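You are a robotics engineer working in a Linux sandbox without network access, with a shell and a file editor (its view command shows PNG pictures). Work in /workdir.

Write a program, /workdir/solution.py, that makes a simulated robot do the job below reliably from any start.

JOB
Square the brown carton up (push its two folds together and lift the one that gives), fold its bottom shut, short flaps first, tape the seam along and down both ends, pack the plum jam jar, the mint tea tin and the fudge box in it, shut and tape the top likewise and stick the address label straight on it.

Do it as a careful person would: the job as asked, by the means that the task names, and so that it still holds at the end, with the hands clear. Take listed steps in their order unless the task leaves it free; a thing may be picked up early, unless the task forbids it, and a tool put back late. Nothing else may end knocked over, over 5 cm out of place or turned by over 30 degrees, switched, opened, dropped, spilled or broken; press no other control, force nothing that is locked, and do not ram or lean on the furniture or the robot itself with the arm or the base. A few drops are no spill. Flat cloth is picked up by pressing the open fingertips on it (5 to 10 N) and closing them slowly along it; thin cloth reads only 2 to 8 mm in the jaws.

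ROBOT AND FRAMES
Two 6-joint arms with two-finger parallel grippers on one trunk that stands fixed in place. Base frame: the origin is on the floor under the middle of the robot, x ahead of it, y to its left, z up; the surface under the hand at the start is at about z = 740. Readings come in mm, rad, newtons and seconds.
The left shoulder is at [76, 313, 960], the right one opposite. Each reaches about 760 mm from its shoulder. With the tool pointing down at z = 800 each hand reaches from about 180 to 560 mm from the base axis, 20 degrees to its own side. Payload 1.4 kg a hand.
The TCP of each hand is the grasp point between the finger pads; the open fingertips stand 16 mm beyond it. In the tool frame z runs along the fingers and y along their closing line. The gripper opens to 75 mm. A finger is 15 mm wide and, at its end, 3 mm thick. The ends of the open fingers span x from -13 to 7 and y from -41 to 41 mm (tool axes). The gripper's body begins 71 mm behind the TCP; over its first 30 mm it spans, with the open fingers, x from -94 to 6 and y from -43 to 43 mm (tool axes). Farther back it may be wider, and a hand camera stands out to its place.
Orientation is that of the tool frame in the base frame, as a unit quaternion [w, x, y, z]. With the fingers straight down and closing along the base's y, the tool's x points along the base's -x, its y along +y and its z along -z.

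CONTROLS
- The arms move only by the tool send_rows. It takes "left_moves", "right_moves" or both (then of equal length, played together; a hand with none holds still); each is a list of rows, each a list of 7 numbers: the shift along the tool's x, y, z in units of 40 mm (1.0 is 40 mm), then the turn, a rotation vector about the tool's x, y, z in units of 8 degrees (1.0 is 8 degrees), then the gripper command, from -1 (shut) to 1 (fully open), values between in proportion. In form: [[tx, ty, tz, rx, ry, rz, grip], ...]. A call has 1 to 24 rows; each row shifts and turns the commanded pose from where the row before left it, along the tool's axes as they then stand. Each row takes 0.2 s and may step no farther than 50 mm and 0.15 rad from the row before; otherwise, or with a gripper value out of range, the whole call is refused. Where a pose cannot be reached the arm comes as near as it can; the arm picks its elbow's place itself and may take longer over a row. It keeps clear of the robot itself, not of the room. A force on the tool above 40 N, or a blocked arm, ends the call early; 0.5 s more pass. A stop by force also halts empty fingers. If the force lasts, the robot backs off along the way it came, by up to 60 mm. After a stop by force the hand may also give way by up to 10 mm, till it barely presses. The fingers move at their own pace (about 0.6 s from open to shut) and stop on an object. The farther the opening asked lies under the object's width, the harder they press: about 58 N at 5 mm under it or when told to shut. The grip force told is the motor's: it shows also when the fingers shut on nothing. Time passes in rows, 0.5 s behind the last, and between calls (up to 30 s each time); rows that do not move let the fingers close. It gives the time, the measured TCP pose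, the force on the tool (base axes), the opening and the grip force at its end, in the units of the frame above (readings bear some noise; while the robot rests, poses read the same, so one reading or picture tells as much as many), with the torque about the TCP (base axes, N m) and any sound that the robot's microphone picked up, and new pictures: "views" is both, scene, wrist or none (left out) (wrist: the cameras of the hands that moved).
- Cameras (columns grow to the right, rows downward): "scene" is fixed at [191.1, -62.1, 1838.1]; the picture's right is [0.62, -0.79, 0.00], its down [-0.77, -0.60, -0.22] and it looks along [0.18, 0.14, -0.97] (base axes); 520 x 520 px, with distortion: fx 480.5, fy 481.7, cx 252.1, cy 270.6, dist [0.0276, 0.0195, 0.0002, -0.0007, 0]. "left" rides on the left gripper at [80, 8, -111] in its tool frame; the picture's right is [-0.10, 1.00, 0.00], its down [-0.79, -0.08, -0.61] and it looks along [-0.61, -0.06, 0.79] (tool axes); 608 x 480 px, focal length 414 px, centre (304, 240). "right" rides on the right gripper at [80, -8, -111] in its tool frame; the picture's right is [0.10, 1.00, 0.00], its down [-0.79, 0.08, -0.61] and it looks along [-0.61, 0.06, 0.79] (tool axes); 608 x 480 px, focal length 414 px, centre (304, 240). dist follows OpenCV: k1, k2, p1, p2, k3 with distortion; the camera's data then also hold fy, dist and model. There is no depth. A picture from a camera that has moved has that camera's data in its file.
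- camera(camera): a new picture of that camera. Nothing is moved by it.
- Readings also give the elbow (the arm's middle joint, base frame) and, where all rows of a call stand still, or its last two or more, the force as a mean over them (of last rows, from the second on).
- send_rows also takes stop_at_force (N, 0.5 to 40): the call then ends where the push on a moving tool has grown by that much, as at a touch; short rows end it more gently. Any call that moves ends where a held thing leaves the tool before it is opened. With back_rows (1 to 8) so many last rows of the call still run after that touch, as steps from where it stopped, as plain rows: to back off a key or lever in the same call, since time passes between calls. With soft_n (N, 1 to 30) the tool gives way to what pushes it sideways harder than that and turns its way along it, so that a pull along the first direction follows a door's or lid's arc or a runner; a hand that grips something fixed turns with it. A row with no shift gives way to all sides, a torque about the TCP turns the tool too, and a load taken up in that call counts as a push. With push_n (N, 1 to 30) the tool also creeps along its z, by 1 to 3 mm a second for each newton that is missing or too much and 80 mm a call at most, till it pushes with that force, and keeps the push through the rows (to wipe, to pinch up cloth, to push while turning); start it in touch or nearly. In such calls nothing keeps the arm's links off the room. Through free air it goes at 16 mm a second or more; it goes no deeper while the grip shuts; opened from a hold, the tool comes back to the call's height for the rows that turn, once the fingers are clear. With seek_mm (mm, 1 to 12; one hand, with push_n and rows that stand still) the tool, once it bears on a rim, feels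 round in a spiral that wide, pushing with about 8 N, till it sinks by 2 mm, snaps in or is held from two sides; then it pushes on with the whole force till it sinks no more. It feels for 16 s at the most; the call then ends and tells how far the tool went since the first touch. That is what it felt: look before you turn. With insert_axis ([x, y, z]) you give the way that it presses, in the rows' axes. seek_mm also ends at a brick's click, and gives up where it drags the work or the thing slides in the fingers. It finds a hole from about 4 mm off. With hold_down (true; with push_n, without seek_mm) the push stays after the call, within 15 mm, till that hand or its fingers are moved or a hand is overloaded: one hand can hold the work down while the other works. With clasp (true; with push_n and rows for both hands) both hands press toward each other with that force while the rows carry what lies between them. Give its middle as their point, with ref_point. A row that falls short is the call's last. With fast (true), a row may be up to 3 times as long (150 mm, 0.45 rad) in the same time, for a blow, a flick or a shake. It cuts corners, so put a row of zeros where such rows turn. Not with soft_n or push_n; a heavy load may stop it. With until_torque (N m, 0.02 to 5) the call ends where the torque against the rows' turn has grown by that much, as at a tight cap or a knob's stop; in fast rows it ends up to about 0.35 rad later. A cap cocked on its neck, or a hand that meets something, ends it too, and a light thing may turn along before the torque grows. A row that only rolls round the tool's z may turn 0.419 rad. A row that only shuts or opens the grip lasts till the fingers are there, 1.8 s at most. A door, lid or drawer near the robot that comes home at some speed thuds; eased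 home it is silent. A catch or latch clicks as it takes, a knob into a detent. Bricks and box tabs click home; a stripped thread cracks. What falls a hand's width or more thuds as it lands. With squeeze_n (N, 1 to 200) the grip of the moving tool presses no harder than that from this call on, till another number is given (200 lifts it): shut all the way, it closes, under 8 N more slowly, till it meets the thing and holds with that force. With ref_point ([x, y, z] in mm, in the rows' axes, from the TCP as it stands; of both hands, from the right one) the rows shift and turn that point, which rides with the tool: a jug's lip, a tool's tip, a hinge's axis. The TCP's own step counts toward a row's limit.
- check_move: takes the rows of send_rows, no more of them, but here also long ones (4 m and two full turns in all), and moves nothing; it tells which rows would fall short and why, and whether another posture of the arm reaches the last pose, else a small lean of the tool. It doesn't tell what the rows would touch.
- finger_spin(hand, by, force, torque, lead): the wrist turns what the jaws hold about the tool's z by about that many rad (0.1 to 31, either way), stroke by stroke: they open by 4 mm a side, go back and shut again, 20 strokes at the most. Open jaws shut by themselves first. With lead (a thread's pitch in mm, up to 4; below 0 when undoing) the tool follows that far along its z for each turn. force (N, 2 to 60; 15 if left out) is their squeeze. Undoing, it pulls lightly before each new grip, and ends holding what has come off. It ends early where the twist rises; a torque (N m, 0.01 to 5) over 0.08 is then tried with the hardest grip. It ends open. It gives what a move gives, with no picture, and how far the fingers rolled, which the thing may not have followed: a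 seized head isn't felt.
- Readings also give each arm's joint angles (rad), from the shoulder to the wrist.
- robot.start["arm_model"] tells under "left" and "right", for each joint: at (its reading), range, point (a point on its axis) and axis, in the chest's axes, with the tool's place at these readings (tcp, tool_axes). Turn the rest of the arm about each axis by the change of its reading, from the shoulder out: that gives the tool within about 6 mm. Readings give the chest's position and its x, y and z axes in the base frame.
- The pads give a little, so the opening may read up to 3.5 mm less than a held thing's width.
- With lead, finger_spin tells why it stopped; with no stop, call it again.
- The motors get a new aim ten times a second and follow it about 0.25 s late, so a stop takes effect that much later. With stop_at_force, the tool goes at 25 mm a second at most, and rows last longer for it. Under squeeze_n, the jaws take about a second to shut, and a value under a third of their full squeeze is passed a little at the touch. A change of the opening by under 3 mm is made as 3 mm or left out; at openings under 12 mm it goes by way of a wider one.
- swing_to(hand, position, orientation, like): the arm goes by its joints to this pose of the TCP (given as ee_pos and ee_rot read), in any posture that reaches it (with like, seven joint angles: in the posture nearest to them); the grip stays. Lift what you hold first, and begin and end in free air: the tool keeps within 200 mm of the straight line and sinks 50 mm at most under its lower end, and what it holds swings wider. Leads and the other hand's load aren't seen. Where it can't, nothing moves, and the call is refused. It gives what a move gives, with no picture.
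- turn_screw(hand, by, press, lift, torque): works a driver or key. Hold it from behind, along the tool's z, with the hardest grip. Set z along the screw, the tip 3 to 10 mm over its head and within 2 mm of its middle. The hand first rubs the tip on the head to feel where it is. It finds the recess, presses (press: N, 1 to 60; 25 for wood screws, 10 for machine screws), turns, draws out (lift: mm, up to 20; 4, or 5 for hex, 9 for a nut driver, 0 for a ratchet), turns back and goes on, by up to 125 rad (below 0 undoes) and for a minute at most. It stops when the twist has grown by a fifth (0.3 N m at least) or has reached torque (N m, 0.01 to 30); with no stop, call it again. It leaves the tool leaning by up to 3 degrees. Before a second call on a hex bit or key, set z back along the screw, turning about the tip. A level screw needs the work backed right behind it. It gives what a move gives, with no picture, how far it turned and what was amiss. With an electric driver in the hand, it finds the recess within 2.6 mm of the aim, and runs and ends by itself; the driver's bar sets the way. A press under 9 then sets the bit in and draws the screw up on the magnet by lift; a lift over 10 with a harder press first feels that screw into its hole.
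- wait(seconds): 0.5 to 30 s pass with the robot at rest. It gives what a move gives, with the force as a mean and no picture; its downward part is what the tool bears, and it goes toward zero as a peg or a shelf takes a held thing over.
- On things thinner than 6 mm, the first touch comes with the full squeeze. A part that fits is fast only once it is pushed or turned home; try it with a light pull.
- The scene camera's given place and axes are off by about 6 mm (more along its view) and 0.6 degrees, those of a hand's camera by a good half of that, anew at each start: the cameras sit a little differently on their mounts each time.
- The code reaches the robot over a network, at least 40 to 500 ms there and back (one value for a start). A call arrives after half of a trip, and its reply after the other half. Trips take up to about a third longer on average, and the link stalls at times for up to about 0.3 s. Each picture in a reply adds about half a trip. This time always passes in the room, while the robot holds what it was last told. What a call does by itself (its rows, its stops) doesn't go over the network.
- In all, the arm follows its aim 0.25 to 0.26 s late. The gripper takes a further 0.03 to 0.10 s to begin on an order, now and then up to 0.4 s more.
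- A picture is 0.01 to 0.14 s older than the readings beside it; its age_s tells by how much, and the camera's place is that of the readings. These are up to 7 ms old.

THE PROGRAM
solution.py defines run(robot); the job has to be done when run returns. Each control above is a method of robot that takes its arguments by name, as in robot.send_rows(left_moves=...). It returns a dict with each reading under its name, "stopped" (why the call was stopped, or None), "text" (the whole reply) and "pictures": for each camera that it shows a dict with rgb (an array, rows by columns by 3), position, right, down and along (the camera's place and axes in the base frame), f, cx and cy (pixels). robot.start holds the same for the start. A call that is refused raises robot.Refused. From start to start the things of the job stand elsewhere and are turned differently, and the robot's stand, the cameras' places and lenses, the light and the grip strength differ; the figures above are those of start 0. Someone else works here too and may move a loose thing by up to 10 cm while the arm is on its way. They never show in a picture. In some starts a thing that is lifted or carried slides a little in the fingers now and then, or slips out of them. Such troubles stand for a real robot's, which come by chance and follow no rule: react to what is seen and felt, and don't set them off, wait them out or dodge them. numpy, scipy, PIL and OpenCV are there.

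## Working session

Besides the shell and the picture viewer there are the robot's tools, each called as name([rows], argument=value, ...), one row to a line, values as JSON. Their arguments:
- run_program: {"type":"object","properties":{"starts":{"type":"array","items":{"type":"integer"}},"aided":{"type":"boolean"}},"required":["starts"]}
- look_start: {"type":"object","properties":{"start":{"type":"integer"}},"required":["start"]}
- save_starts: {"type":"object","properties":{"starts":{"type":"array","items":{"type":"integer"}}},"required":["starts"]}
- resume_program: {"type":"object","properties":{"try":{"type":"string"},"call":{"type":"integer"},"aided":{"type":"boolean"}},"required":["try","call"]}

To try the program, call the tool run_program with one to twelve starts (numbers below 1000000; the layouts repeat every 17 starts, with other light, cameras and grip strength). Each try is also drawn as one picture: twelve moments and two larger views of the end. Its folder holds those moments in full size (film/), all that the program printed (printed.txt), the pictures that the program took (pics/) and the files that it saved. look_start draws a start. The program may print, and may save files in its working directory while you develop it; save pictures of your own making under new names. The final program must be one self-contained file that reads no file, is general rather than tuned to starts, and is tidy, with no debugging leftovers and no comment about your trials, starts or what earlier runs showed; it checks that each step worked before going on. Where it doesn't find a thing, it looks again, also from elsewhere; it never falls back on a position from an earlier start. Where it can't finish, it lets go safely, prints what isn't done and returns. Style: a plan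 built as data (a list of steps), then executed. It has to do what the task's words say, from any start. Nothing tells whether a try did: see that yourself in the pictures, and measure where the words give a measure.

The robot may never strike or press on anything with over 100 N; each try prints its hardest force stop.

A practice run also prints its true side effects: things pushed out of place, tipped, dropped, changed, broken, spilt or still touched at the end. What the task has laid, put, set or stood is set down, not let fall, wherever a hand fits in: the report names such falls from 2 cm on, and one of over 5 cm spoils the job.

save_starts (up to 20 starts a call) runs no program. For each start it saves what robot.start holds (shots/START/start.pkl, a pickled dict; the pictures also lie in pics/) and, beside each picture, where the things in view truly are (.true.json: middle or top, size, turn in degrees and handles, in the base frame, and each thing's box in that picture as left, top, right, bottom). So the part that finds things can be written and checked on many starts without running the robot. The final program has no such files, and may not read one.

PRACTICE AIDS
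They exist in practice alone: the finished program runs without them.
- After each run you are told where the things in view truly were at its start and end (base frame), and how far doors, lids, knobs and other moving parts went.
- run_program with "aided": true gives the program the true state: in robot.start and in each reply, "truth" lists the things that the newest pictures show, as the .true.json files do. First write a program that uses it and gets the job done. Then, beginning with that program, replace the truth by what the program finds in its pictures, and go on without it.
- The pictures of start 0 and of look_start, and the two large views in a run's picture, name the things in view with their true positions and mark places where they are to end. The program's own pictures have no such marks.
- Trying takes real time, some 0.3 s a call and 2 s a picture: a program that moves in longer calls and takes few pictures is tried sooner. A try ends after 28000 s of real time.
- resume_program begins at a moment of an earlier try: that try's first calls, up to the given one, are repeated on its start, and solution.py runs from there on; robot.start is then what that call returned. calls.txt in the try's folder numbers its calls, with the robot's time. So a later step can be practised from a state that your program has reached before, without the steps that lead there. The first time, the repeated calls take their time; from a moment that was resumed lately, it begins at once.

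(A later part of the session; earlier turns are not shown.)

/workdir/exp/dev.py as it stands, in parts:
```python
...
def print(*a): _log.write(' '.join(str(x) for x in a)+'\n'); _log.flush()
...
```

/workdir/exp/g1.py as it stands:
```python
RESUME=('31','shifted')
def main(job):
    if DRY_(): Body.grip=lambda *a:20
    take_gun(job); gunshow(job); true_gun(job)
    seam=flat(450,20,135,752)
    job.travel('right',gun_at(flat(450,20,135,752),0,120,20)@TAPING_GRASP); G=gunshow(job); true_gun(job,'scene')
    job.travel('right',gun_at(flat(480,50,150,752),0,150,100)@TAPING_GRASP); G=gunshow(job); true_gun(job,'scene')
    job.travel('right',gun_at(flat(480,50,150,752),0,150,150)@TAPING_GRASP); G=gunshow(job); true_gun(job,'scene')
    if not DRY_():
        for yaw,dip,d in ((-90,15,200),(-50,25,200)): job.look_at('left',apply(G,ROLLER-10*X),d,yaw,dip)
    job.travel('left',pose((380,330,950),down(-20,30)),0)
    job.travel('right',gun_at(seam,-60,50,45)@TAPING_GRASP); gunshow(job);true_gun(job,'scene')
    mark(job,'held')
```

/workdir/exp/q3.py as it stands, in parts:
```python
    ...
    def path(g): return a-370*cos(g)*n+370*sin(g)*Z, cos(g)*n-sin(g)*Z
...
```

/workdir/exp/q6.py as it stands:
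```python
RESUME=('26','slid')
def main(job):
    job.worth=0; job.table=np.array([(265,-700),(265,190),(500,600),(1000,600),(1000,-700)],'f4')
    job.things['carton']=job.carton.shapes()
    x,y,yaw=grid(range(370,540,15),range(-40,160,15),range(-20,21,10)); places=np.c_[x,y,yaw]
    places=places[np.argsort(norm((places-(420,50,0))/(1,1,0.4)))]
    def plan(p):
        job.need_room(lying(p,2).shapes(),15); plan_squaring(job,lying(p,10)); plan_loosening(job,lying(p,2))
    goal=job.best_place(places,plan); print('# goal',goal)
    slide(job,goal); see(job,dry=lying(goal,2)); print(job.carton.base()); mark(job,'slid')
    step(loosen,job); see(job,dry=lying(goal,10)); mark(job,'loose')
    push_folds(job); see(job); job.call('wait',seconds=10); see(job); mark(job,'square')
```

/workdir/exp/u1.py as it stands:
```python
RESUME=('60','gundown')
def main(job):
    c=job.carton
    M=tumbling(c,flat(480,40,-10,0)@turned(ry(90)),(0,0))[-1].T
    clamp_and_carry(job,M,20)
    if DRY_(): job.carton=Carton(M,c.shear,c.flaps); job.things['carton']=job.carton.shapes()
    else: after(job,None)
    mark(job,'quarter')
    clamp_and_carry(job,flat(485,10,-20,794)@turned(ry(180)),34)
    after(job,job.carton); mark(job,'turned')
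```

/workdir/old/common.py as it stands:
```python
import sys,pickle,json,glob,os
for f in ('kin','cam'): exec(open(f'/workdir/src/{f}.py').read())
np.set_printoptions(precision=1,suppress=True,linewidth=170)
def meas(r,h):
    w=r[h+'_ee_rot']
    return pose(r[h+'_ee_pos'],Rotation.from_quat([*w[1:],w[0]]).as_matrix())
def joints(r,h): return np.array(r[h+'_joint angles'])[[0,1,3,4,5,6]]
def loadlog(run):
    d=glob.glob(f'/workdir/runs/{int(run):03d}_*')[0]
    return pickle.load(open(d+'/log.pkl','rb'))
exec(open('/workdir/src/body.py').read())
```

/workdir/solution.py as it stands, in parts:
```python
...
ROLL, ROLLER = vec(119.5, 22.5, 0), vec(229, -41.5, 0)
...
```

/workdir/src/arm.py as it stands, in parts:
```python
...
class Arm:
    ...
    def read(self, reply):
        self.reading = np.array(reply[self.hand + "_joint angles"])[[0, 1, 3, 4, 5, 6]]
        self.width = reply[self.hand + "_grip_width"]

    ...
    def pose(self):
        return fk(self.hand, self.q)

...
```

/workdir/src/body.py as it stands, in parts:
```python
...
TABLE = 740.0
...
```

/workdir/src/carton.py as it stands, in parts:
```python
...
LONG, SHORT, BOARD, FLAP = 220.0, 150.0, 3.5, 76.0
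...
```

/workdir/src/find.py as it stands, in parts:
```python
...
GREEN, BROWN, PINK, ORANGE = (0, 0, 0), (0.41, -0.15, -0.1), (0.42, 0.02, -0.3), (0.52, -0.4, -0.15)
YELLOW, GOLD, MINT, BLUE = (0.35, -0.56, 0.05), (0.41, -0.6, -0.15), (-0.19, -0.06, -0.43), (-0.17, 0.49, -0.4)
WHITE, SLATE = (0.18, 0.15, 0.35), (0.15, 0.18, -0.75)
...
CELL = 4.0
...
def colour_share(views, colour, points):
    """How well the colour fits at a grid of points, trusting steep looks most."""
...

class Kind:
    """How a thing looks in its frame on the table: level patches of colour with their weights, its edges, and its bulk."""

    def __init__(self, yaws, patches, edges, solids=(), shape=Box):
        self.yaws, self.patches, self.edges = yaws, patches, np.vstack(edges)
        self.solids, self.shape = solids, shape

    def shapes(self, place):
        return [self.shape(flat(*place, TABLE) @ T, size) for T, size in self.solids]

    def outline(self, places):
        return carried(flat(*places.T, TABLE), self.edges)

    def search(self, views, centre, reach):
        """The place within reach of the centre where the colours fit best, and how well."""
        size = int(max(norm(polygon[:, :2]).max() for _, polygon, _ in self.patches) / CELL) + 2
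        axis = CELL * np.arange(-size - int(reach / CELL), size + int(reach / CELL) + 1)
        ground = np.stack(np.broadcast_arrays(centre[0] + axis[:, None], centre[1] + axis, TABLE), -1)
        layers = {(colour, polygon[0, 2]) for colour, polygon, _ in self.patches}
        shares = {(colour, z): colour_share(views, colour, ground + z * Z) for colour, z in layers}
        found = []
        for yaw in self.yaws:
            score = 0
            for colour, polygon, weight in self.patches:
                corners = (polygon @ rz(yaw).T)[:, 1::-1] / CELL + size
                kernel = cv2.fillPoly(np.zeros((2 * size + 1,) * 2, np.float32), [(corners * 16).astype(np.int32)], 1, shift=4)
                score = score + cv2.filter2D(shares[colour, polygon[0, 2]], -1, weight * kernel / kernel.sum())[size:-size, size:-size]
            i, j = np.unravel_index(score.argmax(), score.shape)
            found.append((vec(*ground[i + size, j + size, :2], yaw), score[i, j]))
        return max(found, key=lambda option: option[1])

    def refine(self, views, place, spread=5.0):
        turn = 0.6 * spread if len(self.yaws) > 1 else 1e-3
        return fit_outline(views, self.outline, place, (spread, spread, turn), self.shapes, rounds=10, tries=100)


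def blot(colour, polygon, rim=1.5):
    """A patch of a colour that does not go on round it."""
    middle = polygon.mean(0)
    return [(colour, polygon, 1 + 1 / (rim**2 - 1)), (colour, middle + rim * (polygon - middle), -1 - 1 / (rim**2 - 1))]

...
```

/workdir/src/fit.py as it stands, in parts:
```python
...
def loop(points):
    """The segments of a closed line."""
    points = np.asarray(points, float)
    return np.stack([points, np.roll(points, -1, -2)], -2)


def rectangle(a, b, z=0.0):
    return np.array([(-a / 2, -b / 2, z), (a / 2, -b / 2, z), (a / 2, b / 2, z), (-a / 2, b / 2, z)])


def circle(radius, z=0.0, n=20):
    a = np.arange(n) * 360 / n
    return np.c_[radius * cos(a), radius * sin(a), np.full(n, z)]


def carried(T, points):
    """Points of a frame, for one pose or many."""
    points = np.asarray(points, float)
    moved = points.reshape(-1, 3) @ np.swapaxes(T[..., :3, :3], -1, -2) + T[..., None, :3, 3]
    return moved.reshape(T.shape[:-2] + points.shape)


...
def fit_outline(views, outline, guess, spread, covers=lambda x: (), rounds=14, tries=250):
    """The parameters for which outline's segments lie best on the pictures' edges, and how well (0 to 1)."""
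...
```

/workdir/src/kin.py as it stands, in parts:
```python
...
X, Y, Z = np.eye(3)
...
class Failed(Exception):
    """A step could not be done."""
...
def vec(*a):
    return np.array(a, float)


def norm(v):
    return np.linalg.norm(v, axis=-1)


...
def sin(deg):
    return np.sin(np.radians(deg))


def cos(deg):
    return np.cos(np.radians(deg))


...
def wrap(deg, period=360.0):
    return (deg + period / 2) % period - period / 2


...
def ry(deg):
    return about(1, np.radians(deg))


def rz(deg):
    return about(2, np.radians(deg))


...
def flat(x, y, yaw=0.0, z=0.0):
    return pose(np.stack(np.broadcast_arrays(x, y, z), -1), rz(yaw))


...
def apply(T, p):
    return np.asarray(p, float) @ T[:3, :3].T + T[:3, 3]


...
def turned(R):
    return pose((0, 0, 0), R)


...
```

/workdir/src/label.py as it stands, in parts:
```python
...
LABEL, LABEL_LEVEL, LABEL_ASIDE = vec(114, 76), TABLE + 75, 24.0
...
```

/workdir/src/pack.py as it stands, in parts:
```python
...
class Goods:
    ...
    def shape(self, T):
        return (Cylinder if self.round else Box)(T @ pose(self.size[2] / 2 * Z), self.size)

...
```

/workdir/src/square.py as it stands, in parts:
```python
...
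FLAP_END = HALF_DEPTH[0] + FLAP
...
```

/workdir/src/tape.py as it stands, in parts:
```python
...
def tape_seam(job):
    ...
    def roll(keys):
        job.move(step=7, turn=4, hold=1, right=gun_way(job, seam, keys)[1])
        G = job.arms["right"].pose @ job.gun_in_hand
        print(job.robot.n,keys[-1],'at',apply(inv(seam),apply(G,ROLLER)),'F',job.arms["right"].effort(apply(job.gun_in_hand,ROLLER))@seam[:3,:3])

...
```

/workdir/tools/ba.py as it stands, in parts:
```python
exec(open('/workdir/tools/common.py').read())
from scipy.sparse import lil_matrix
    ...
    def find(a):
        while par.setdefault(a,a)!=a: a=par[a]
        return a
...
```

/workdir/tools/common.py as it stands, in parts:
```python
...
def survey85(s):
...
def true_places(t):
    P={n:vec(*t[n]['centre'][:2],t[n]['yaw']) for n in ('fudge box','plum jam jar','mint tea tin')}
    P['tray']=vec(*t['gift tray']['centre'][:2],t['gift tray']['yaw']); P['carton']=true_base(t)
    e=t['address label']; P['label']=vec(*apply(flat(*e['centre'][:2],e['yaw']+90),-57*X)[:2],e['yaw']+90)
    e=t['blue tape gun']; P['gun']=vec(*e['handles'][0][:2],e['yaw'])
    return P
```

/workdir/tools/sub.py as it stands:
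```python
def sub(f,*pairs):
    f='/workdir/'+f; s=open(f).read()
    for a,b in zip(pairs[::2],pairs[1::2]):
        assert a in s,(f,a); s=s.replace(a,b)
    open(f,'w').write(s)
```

```bash
cd /workdir && ls -t exp | head -40 | tr '\n' ' '; for f in q7 s1 u3 g2 f1; do echo "--- $f"; cut -c1-260 exp/$f.py; done; grep -h "T \[" runs/02[789]*/out.txt | tail -12 | cut -c1-170; cat tools/dry | head -60
```

```text
v1.py l4.py l3.py l2.py l1.py k4.py k3.py aid.py k1.py k2.py u1.py u2.py u3.py tapeaid.py p3.py p2.py p1.py t2.py dev.py t3.py t1.py g2.py g1.py q7.py q6.py f1.py q5.py q4.py q3.py q2.py q1.py s1.py c1.py base.py e9.py e8.py e7.py e6.py e5.py e4.py --- q7
RESUME=('26','slid')
def main(job):
    goal=job.carton.base()
    step(loosen,job); see(job,dry=lying(goal,10)); mark(job,'loose')
    push_folds(job); see(job,dry=lying(goal,55)); mark(job,'pushed')
    set_square(job); see(job); job.call('wait',seconds=10); see(job); mark(job,'square')
--- s1
def main(job):
    survey(job); true_things(job); job.carton=peek(job,('scene','left','right')); print(job.carton.base())
    mark(job,'survey')
--- u3
RESUME=('60','gundown')
def main(job):
    job.park('left'); h='right'; a=job.arms[h]; sgn=1
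    for nx,ny,op in [(20,0,0),(20,0,40),(45,0,0),(-35,0,0),(0,-30,0),(0,30,0),(-55,0,0)]:
        c0=peek(job,say=False); job.things['carton']=c0.shapes()
        P=apply(c0.T,(0,-78.5,0)); N=-c0.T[:3,1]; t=sgn*np.cross(Z,N); sgn=-sgn
        n=vec(nx,ny,-np.sqrt(1e4-nx*nx-ny*ny))/100
        R=axes_zx(N,Z)@rz(np.arange(0,360,10.))@axes_zx(n,X).T
        try: path=job.best(h,touch_at(np.array([P+25*N,P+3*N,P]),N,R[:,None]),op,touching=('carton',))
        except Failed: print('# none',nx,ny); continue
        job.travel(h,path[0],op)
        job.move(step=6,hold=1,**{h:shifted(path[2],-4*N)}); c1=peek(job,say=False); t1=a.tip
        job.move(step=4,hold=1,**{h:shifted(path[2],-12*N+6*t)}); c2=peek(job,say=False)
        print((N@a.pose[:3,:3]*100).round(),op,'tip moved %.0f %.0f'%((a.tip-t1)@N,(a.tip-t1)@t),'slid',apply(inv(c2.T),a.tip)-apply(inv(c1.T),t1),'at',apply(inv(c2.T),a.tip))
        job.move(step=12,**{h:shifted(path[0],10*N)})
    job.park('right'); h='left'; a=job.arms[h]
    for nx,ny,op in [(-5,45,0),(-30,0,0)]:
        c0=peek(job,say=False); job.things['carton']=c0.shapes(); p=apply(c0.T,(0,35,54))
        n=vec(nx,ny,-np.sqrt(1e4-nx*nx-ny*ny))/100
        R=rz(np.arange(0,360,10.))@axes_zx(n,X).T
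        T,=job.best(h,touch_at(p,Z,R)[:,None],op,touching=('carton',))
        job.travel(h,shifted(T,25*Z),op)
        job.move(step=8,hold=1,left=[T,loaded(h,T,-4*Z)]); t0=a.tip
        d=sgn*c0.T[:3,0]; sgn=-sgn
        job.move(step=7,hold=1,left=loaded(h,shifted(T,40*d),-4*Z))
        c1=peek(job,say=False); print('left top',(Z@a.pose[:3,:3]*100).round(),op,'tip %.0f box %.0f F %.1f %.1f'%((a.tip-t0)@d,(apply(c1.T,(0,35,54))-p)@d,a.effort()@d,a.effort()[2]))
        job.move(step=12,left=[pose(a.pose[:3,3],T[:3,:3]),shifted(pose(a.pose[:3,3],T[:3,:3]),25*Z)])
--- g2
RESUME=('32','held')
def main(job):
    seam=flat(450,20,135,752); P=apply(inv(TAPING_GRASP),ROLLER)
    L=touch_at(vec(530,160,746),Z,down(-45,50))
    job.travel('left',shifted(L,30*Z),0); job.move(step=8,left=[L,loaded('left',L,-14*Z)])
    def aim(x,z,st,f): return loaded('right',gun_at(seam,x,z,st)@TAPING_GRASP,seam[:3,:3]@vec(f[0],0,f[1]),P)
    def go(*ks):
        job.move(step=6,turn=4,hold=1,right=[aim(*k) for k in ks]); G=job.arms['right'].pose@inv(TAPING_GRASP); r=job.robot.last
        a=job.arms['right']
        print(job.robot.n,ks[-1],apply(inv(seam),apply(G,ROLLER)),'st %.0f'%np.degrees(np.arctan2(-G[2,0],G[2,1])),'F',a.effort(P)@seam[:3,:3],np.array(r['right_contact_force'])@seam[:3,:3])
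    go((-80,35,70,(0,0)),(-80,12.5,70,(0,0)),(-80,12.5,70,(0,-12))); job.call('wait',seconds=2)
    go((-40,12.5,70,(0,-12)))
    go((0,12.5,70,(0,-12))); true_gun(job,'scene')
    go((0,12.5,70,(0,-8)),(0,12.5,120,(0,-8)))
    go((0,12.5,70,(0,-8)),(40,12.5,50,(0,-8)))
    go((80,12.5,20,(0,-8)))
    go((80,12.5,20,(0,0)),(90,60,30,(0,0)))
    if not DRY_():
        job.move(left=shifted(L,50*Z)); job.look_at('left',vec(450,20,750),260,-80,45)
--- f1
RESUME=('19','survey')
def main(job):
    rng=np.random.default_rng(0)
    for p,att in (((320,120,830),(-10,25,80)),((480,200,860),(-30,40,0)),((430,150,980),(-60,70,-40))):
        P={h:tip_at(vec(*p)*(1,s,1),down(att[0]*s,att[1],att[2]*s)) for h,s in (('left',1),('right',-1))}
        job.reach(P,0)
        for k in range(24):
            job.move(step=6,hold=1,**{h:shifted(T,rng.normal(0,(3,10)[k%8>3],3)) for h,T in P.items()})
   106 T [441.   73.8 818. ] z [-99.  16.   0.] x [-16. -99.  -1.] sh 104.7 fl [0 0 0 1 0 0 0 1]
   108 T [450.9 130.9 872.9] z [-98.  19.   8.] x [-21. -86. -47.] sh 81.6 fl [0 0 0 1 0 0 0 1]
   110 T [455.2 154.5 869.6] z [-98.  18.   0.] x [-15. -82. -55.] sh 94.7 fl [0 0 0 1 0 0 0 1]
   112 T [455.6 155.1 870. ] z [-98.  18.   0.] x [-15. -82. -56.] sh 95.1 fl [0 0 0 1 0 0 0 1]
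   115 T [443.8 132.  801.4] z [-97.  23.  -0.] x [-22. -95. -23.] sh 39.0 fl [0 0 0 1 0 0 0 1]
   117 T [443.8 132.  801.4] z [-97.  23.  -0.] x [-22. -95. -23.] sh 39.0 fl [0 0 0 1 0 0 0 1]
   89 T [428.9 -20.7 765.2] z [-99.  12.   0.] x [-12. -99.   0.] sh 16.2 fl [0 0 0 1 0 0 0 0]
   102 T [439.6  73.5 818. ] z [-99.  15.  -0.] x [-15. -99.  -1.] sh 104.7 fl [0 0 0 1 0 0 0 1]
   107 T [431.4   9.5 802.4] z [-99.  14.  -0.] x [-14. -99.  -0.] sh 51.19999999999999 fl [0 0 0 1 0 0 0 1]
   117 T [445.4 108.6 796.6] z [-99.  14.   0.] x [-14. -99.   0.] sh 135.0 fl [0 0 0 1 0 0 0 1]
   122 T [439.1  59.5 818.9] z [-99.  14.  -0.] x [-14. -99.   0.] sh 92.5 fl [0 0 0 1 0 0 0 1]
   124 T [439.1  59.5 818.9] z [-99.  14.  -0.] x [-14. -99.   0.] sh 92.5 fl [0 0 0 1 0 0 0 1]
#!/usr/bin/env python3
# dry run of solution.py against a robot that goes where it is told
import os,sys,pickle,glob,numpy as np
if sys.argv[1]=='no': compile(open('/workdir/solution.py').read(),'s','exec'); sys.exit()
os.makedirs('/tmp/dry',exist_ok=True); os.chdir('/tmp/dry')
g={'__name__':'sol'}; exec(compile(open('/workdir/solution.py').read(),'solution.py','exec'),g)
class Fake:
    class Refused(Exception): pass
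    def __init__(s):
        s.start=pickle.load(open(f'/workdir/shots/{sys.argv[1]}/start.pkl','rb')); s.truth=[]
        if g['RESUME']:
            n=g['load_state'](*g['RESUME'])[0]; print('resume',os.path.basename(g['_rundir'](g['RESUME'][0])),'call',n)
    def __getattr__(s,n):
        def f(**kw):
            r=dict(s.start); r['stopped']=None; r['text']=''
            for k,rows in kw.items():
                if k.endswith('_moves'):
                    a=np.array(rows); assert len(a)<=24
                    if np.linalg.norm(a[:,:3],axis=1).max()>1.25 or np.linalg.norm(a[:,3:6],axis=1).max()>1.07: print('row too long',np.linalg.norm(a[:,:3],axis=1).max(),np.linalg.norm(a[:,3:6],axis=1).max())
            for h,a in J[0].arms.items():
                q=g['ik'](h,a.aim)-a.offset
                if n=='swing_to' and kw['hand']==h: q=np.delete(kw['like'],2)
                r[h+'_joint angles']=np.insert(q,2,0); r[h+'_grip_width']=a.opening
            return r
        return f
J=[]; m=g['main']
def main(job): J.append(job); m(job)
def grasp(s,hand,a,b,*r,**k): s.grip(hand,(a+b)/2); s.arms[hand].holds=True
g['Body'].grasp=grasp
g['main']=main; g['DRY']=True
g['run'](Fake())
L=open('out.txt').read().split('\n')
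t=[i for i,l in enumerate(L) if 'Traceback' in l or l.startswith('  File')]
print('\n'.join([l for l in L if l.startswith('#')]+(L[t[0]:][-9:] if t else [])))
```

```bash
cd /workdir && grep -h "best_place\|plan_setting(\|goal" exp/q[1-6].py | cut -c1-330 | head -12; grep -h "gun_spot\|stand_up\|turn_\|places" exp/t[123].py exp/u[12].py exp/g1.py exp/p*.py | cut -c1-300 | head; cat exp/tapeaid.py | cut -c1-200; sed -n 1,60p src/kin.py | grep -n "^def \|^class \|^import\|^from" | head -40; grep -A6 "^def nearest\|^def grid\|^def down\|^def flat\|^def gap" src/kin.py
```

```text
def press_and_slide(job,goal):
    c=job.carton; F0,F1=flat(*c.base()),flat(*goal); paths={}
    goal=job.best_place(places,plan); print('# goal',goal)
    slide(job,goal); see(job,dry=lying(goal,2)); print(job.carton.base()); mark(job,'slid')
    step(loosen,job); see(job,dry=lying(goal,10)); mark(job,'loose')
    stand_up(job,p); after(job,Carton(upright(p))); mark(job,'up')
    stand_up(job,vec(440,10,-20)); after(job,Carton(upright((440,20,-20)),84)); mark(job,'up')
    spot=gun_spot(job,job.gun_home); print('spot',spot); job.park('left')
1:import contextlib
2:import itertools
3:import re
5:import cv2
6:import numpy as np
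7:from scipy.optimize import least_squares
8:from scipy.spatial.transform import Rotation
18:class Failed(Exception):
22:class Blocked(Failed):
26:def vec(*a):
30:def norm(v):
34:def unit(v):
39:def sin(deg):
43:def cos(deg):
47:def bearing(v):
51:def wrap(deg, period=360.0):
55:def about(k, rad):
def flat(x, y, yaw=0.0, z=0.0):
    return pose(np.stack(np.broadcast_arrays(x, y, z), -1), rz(yaw))


def inv(T):
    return np.linalg.inv(T)

--
def gap(A, B):
    """Distance and angle between two poses."""
    return norm(A[:3, 3] - B[:3, 3]), norm(rotvec(A[:3, :3].T @ B[:3, :3]))


def turned(R):
    return pose((0, 0, 0), R)
--
def down(yaw=0.0, lean=0.0, roll=0.0):
    """Fingers down; lean swings the tips towards yaw, roll turns the hand about its fingers."""
    return rz(yaw) @ ry(-np.asarray(lean)) @ rz(roll) @ FINGERS_DOWN


def grid(*values):
    """All combinations of the values, one array for each."""
    return np.array(list(itertools.product(*values)), float).T


def nearest(options, wish, scale=1.0):
    return options[np.argsort(norm((options - wish) * scale), kind="stable")]


# ---------------------------------------------------------------- arm model (joints in rad)

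SIDE = {"left": -1.0, "right": 1.0}
```

```bash
cd /workdir && grep -B9 "job.best_place(places,plan)" exp/q6.py exp/q5.py | cut -c1-300 | head -14; grep -h "turn\|clamp" exp/u1.py exp/u2.py | cut -c1-260 | head; cat runs/076*/out.txt | grep -v "^   " | cut -c1-150 | head -20; tail -n 3 runs/077*/out.txt | cut -c1-200
```

```text
exp/q6.py-RESUME=('26','slid')
exp/q6.py-def main(job):
exp/q6.py-    job.worth=0; job.table=np.array([(265,-700),(265,190),(500,600),(1000,600),(1000,-700)],'f4')
exp/q6.py-    job.things['carton']=job.carton.shapes()
exp/q6.py-    x,y,yaw=grid(range(370,540,15),range(-40,160,15),range(-20,21,10)); places=np.c_[x,y,yaw]
exp/q6.py-    places=places[np.argsort(norm((places-(420,50,0))/(1,1,0.4)))]
exp/q6.py-    def plan(p):
exp/q6.py-        job.need_room(lying(p,2).shapes(),15); plan_squaring(job,lying(p,10)); plan_loosening(job,lying(p,2))
exp/q6.py:    goal=job.best_place(places,plan); print('# goal',goal)
    M=tumbling(c,flat(480,40,-10,0)@turned(ry(90)),(0,0))[-1].T
    clamp_and_carry(job,M,20)
    clamp_and_carry(job,flat(485,10,-20,794)@turned(ry(180)),34)
    after(job,job.carton); mark(job,'turned')
            c=peek(job,say=False); return np.array([apply(inv(c.T),job.arms[h].tip) for h in HANDS]),c.T[2,3]
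# fudge box lean 24 room [55.2 21.9  2.6  1.7  2.  -5.8] [0.18, 0.58, 0.63, 0.49, 0.31, 0.4]
== mark box call 366 t 671.5 real 49
# plum jam jar lean 55 room [39.2 10.3  6.4 -0.6  0.1 -3.8] [0.58, 0.79, 0.9, 0.92, 0.95, 0.96]
== mark jar call 395 t 707.3 real 99
# mint tea tin lean 60 room [37.7 14.1  6.9  0.6  1.1 -4.6] [0.88, 1.04, 1.11, 1.11, 1.13, 1.12]
== mark tin call 425 t 744.0 real 150
# fold 3 -0.4
== mark topflap3 call 438 t 767.4 real 179
# crease -0.5
== mark topcrease3 call 453 t 787.7 real 205
# fold 1 -0.9
== mark topflap1 call 466 t 812.6 real 237
# long 2 -2.4
== mark toplong1 call 487 t 856.7 real 304
# long2 -0.7
== mark toplong2 call 500 t 881.2 real 336
   gun {'centre': [420.0, -462.0, 769.0], 'yaw': 40.0, 'tilt': 0, 'foot_top_z': [740.0, 798.0], 'handles': [[360.0, -536.0, 769.0]]}
   gun {'centre': [471.0, -492.0, 769.0], 'yaw': 0.0, 'tilt': 0, 'foot_top_z': [740.0, 798.0], 'handles': [[377.0, -510.0, 769.0]]}
== mark gunhome call 579 t 1056.6 real 1314
```

```bash
cd /workdir && mkdir -p old/v2 && cp src/*.py exp/aid.py exp/dev.py old/v2/ && python3 - <<'E'
import sys,re; sys.path.insert(0,'tools')
from sub import sub
# strip debugging calls
for f in ('square','flaps','tape','pack'):
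    p=f'src/{f}.py'; L=open(p).read().split('\n')
    L=[l for l in L if not re.match(r"\s*(relshow|goodshow|print|job\.watch|true_gun_in_hand)\(",l) and 'G = job.arms["right"].pose @ job.gun_in_hand' not in l]
    open(p,'w').write('\n'.join(L))
s=open('src/find.py').read()
a=s.index('class Kind:'); 
s=s[:a]+'''class Kind:
    """How a thing looks in its frame: level patches of colour with their weights, its edges, and its bulk."""

    def __init__(self, yaws, patches, edges, solids=(), shape=Box):
        self.yaws, self.patches, self.edges = yaws, patches, np.vstack(edges)
        self.solids, self.shape = solids, shape

    def shapes(self, F):
        return [self.shape(F @ T, size) for T, size in self.solids]

    def search(self, views, centre, reach):
        """The place within reach of the centre where the colours fit best, and how well."""
        size = int(max(norm(polygon[:, :2]).max() for _, polygon, _ in self.patches) / CELL) + 2
        axis = CELL * np.arange(-size - int(reach / CELL), size + int(reach / CELL) + 1)
        ground = np.stack(np.broadcast_arrays(centre[0] + axis[:, None], centre[1] + axis, TABLE), -1)
        layers = {(colour, polygon[0, 2]) for colour, polygon, _ in self.patches}
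        shares = {(colour, z): colour_share(views, colour, ground + z * Z) for colour, z in layers}
        found = []
        for yaw in self.yaws:
            score = 0
            for colour, polygon, weight in self.patches:
                corners = (polygon @ rz(yaw).T)[:, 1::-1] / CELL + size
                kernel = cv2.fillPoly(np.zeros((2 * size + 1,) * 2, np.float32), [(corners * 16).astype(np.int32)], 1, shift=4)
                score = score + cv2.filter2D(shares[colour, polygon[0, 2]], -1, weight * kernel / kernel.sum())[size:-size, size:-size]
            i, j = np.unravel_index(score.argmax(), score.shape)
            found.append((vec(*ground[i + size, j + size, :2], yaw), score[i, j]))
        return max(found, key=lambda option: option[1])

    def refine(self, views, place, level=TABLE, spread=7.0):
        turn = 0.6 * spread if len(self.yaws) > 1 else 1e-3
        return fit_outline(views, lambda x: carried(flat(*x.T, level), self.edges), place, (spread, spread, turn),
                           lambda x: self.shapes(flat(*x, level)), rounds=10, tries=100)


def blot(colour, polygon, rim=1.5):
    """A patch of a colour that does not go on round it."""
    middle = polygon.mean(0)
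    return [(colour, polygon, 1 + 1 / (rim**2 - 1)), (colour, middle + rim * (polygon - middle), -1 - 1 / (rim**2 - 1))]


def cuboid(a, b, low, high, centre=(0, 0, 0)):
    foot, top = rectangle(a, b, low) + centre, rectangle(a, b, high) + centre
    return np.vstack([loop(foot), loop(top), np.stack([foot, top], 1)])


def round_kind(colour, width, height):
    return Kind((0,), blot(colour, circle(width / 2, height + 3), 1.7), [loop(circle(width / 2, height))],
                [(pose(height / 2 * Z), (width, width, height))], Cylinder)


TABLE_OUTLINE = np.array([(-400, 210, 0), (-170, 610, 0), (400, 610, 0), (400, -610, 0), (-400, -610, 0)], float)
LEAFLET_FACE = pose(132 * Z, ry(27))
HANDLE, HUB, TAPE_ROLL = rectangle(128, 23, 42) + 5 * X, circle(37.6, 54) + ROLL, circle(54.5, 54, 26) + ROLL
LABEL_OUTLINE = rectangle(*LABEL, 75) + LABEL[0] / 2 * X
FLAT_CARTON = rectangle(2 * FLAP_END, LONG + SHORT + 2 * BOARD, 10) - SHORT / 2 * Y
FUDGE, JAR, TIN = "fudge box", "plum jam jar", "mint tea tin"
KINDS = {
    "table": Kind(range(-60, 31, 3), [(GREEN, TABLE_OUTLINE, 1)], [loop(TABLE_OUTLINE)[[0, 1, 4]]]),
    "leaflet": Kind(range(-90, 90), [], [loop(apply(LEAFLET_FACE @ turned(ry(90)), rectangle(297, 420)))],
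                    [(LEAFLET_FACE @ pose(42 * X), (80, 420, 297))]),
    "tray": Kind(range(-90, 90, 6), blot(PINK, rectangle(200, 170, 8), 1.3), [loop(rectangle(198, 168, 12))],
                 [(pose(6 * Z), (200, 170, 12))]),
    "feeder": Kind(range(-75, 46, 5), blot(WHITE, LABEL_OUTLINE, 1.35) + [(SLATE, rectangle(120, 120, 75) + 84 * X, 1)],
                   [loop(LABEL_OUTLINE)], [(pose((83, 0, 37)), (118, 120, 74))]),
    "gun": Kind(range(-90, 135, 5), [(BLUE, HANDLE, 0.6), (BLUE, HUB, 0.6), (BLUE, TAPE_ROLL, -0.3), (ORANGE, TAPE_ROLL, 0.4)],
                [loop(HANDLE), loop(HUB), loop(TAPE_ROLL), loop(circle(12, 54, 10) + ROLLER)]),
    "carton": Kind(range(-75, 46, 3), blot(BROWN, FLAT_CARTON, 1.25), [loop(FLAT_CARTON)]),
    FUDGE: Kind(range(-90, 90, 6), blot(YELLOW, rectangle(100, 45, 43)), [cuboid(100, 45, 0, 40)], [(pose(20 * Z), (100, 45, 40))]),
    JAR: round_kind(GOLD, 54, 68),
    TIN: round_kind(MINT, 51, 70),
}


def leaflet_place(points, views):
    """The leaflet's stand is the one slanting plane on which many of the pictures' shared points lie."""
    points = points[(points[:, 2] > TABLE + 85) & (points[:, 2] < TABLE + 270) & (norm(points[:, :2]) < 1100)]
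    feet = points[:, :2] - np.outer(points[:, 2] - TABLE - LEAFLET_FACE[2, 3], sin(27) / cos(27) * X[:2])[:, None].swapaxes(0, 1)[0] * 0
    yaws = np.arange(-80.0, 41)
    local = np.einsum("nj,kji->kni", points - (TABLE + LEAFLET_FACE[2, 3]) * Z, rz(yaws) @ LEAFLET_FACE[:3, :3])
    counts = np.array([np.histogram(depths, np.arange(200, 1100, 6))[0] for depths in local[..., 0]])
    if counts.max() < 15:
        raise Failed("the leaflet is not in sight")
    k, n = np.unravel_index(counts.argmax(), counts.shape)
    depth = 203 + 6 * n
    across = np.percentile(local[k, abs(local[k, :, 0] - depth) < 7, 1], (2, 98)).mean()
    return KINDS["leaflet"].refine(views, vec(*(rz(yaws[k]) @ vec(depth / cos(27), across, 0))[:2], yaws[k]), spread=12)[0]
'''
s=re.sub(r"    feet = .*\n","",s)
open('src/find.py','w').write(s)
sub('tools/common.py',"P['label']=","P['feeder']=")
E
cat > /tmp/a.py <<'E'
exec(open('/workdir/tools/common.py').read())
for s in map(int,sys.argv[1:]):
    d=survey85(s); P=true_places(d['t0']); V=d['views']+[d['scene']]; o=f'{s}'; t0=time.time()
    for n,k in KINDS.items():
        if n=='leaflet': r=leaflet_place(d['points'],d['views']); sc=0; q=k.refine(d['views'],r,spread=2)[1]
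        elif n in('table','gun'):
            p,sc=k.search(V,(600,-100),400 if n=='table' else 650); r,q=k.refine(d['views'],p)
        else: continue
        e=r-P.get(n,0); e[2]=wrap(e[2],180)*(len(k.yaws)>1)
        o+=' |%s %.2f %.2f %s'%(n.split()[-1][:3],sc,q,' '.join('%.0f'%x if n not in P else '%.1f'%x for x in e))
    print(o,P['gun'],'%.0fs'%(time.time()-t0))
E
python3 /tmp/a.py 0 1 2 3 & python3 /tmp/a.py 6 9 12 15; wait
```

```text
0 |tab 0.38 0.35 619 -138 -1 |lea 0.00 0.37 758 -67 -11 |gun 0.60 0.49 0.3 -7.7 0.5 [ 327. -544.  -15.] 7s
1 |tab 0.38 0.41 619 -85 -1 |lea 0.00 0.22 711 -187 11 |gun 0.63 0.46 -0.6 -2.5 0.3 [ 342. -540.   15.] 7s
2 |tab 0.38 0.35 667 -86 -0 |lea 0.00 0.39 800 -47 15 |gun 0.66 0.51 1.8 -2.7 1.2 [ 399. -512.    6.] 7s
3 |tab 0.36 0.29 616 -89 -1 |lea 0.00 0.19 718 -161 2 |gun 0.61 0.46 -0.5 -1.1 -0.3 [ 350. -502.  -13.] 7s
6 |tab 0.39 0.42 619 5 -0 |lea 0.00 0.35 755 -6 -9 |gun 0.69 0.55 -1.7 0.3 0.7 [ 347. -382.  -11.] 7s
9 |tab 0.36 0.37 567 -37 -2 |lea 0.00 0.41 702 -95 0 |gun 0.48 0.55 -0.4 0.4 -0.0 [ 296. -427.    0.] 7s
12 |tab 0.34 0.13 651 2 -6 |lea 0.00 0.19 752 -147 -1 |gun 0.60 0.52 3.8 -3.1 0.3 [ 401. -442.    2.] 7s
15 |tab 0.38 0.29 548 -31 -1 |lea 0.00 0.38 675 17 -8 |gun 0.30 0.40 103.4 -122.7 74.5 [ 218. -434.   -8.] 7s
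```

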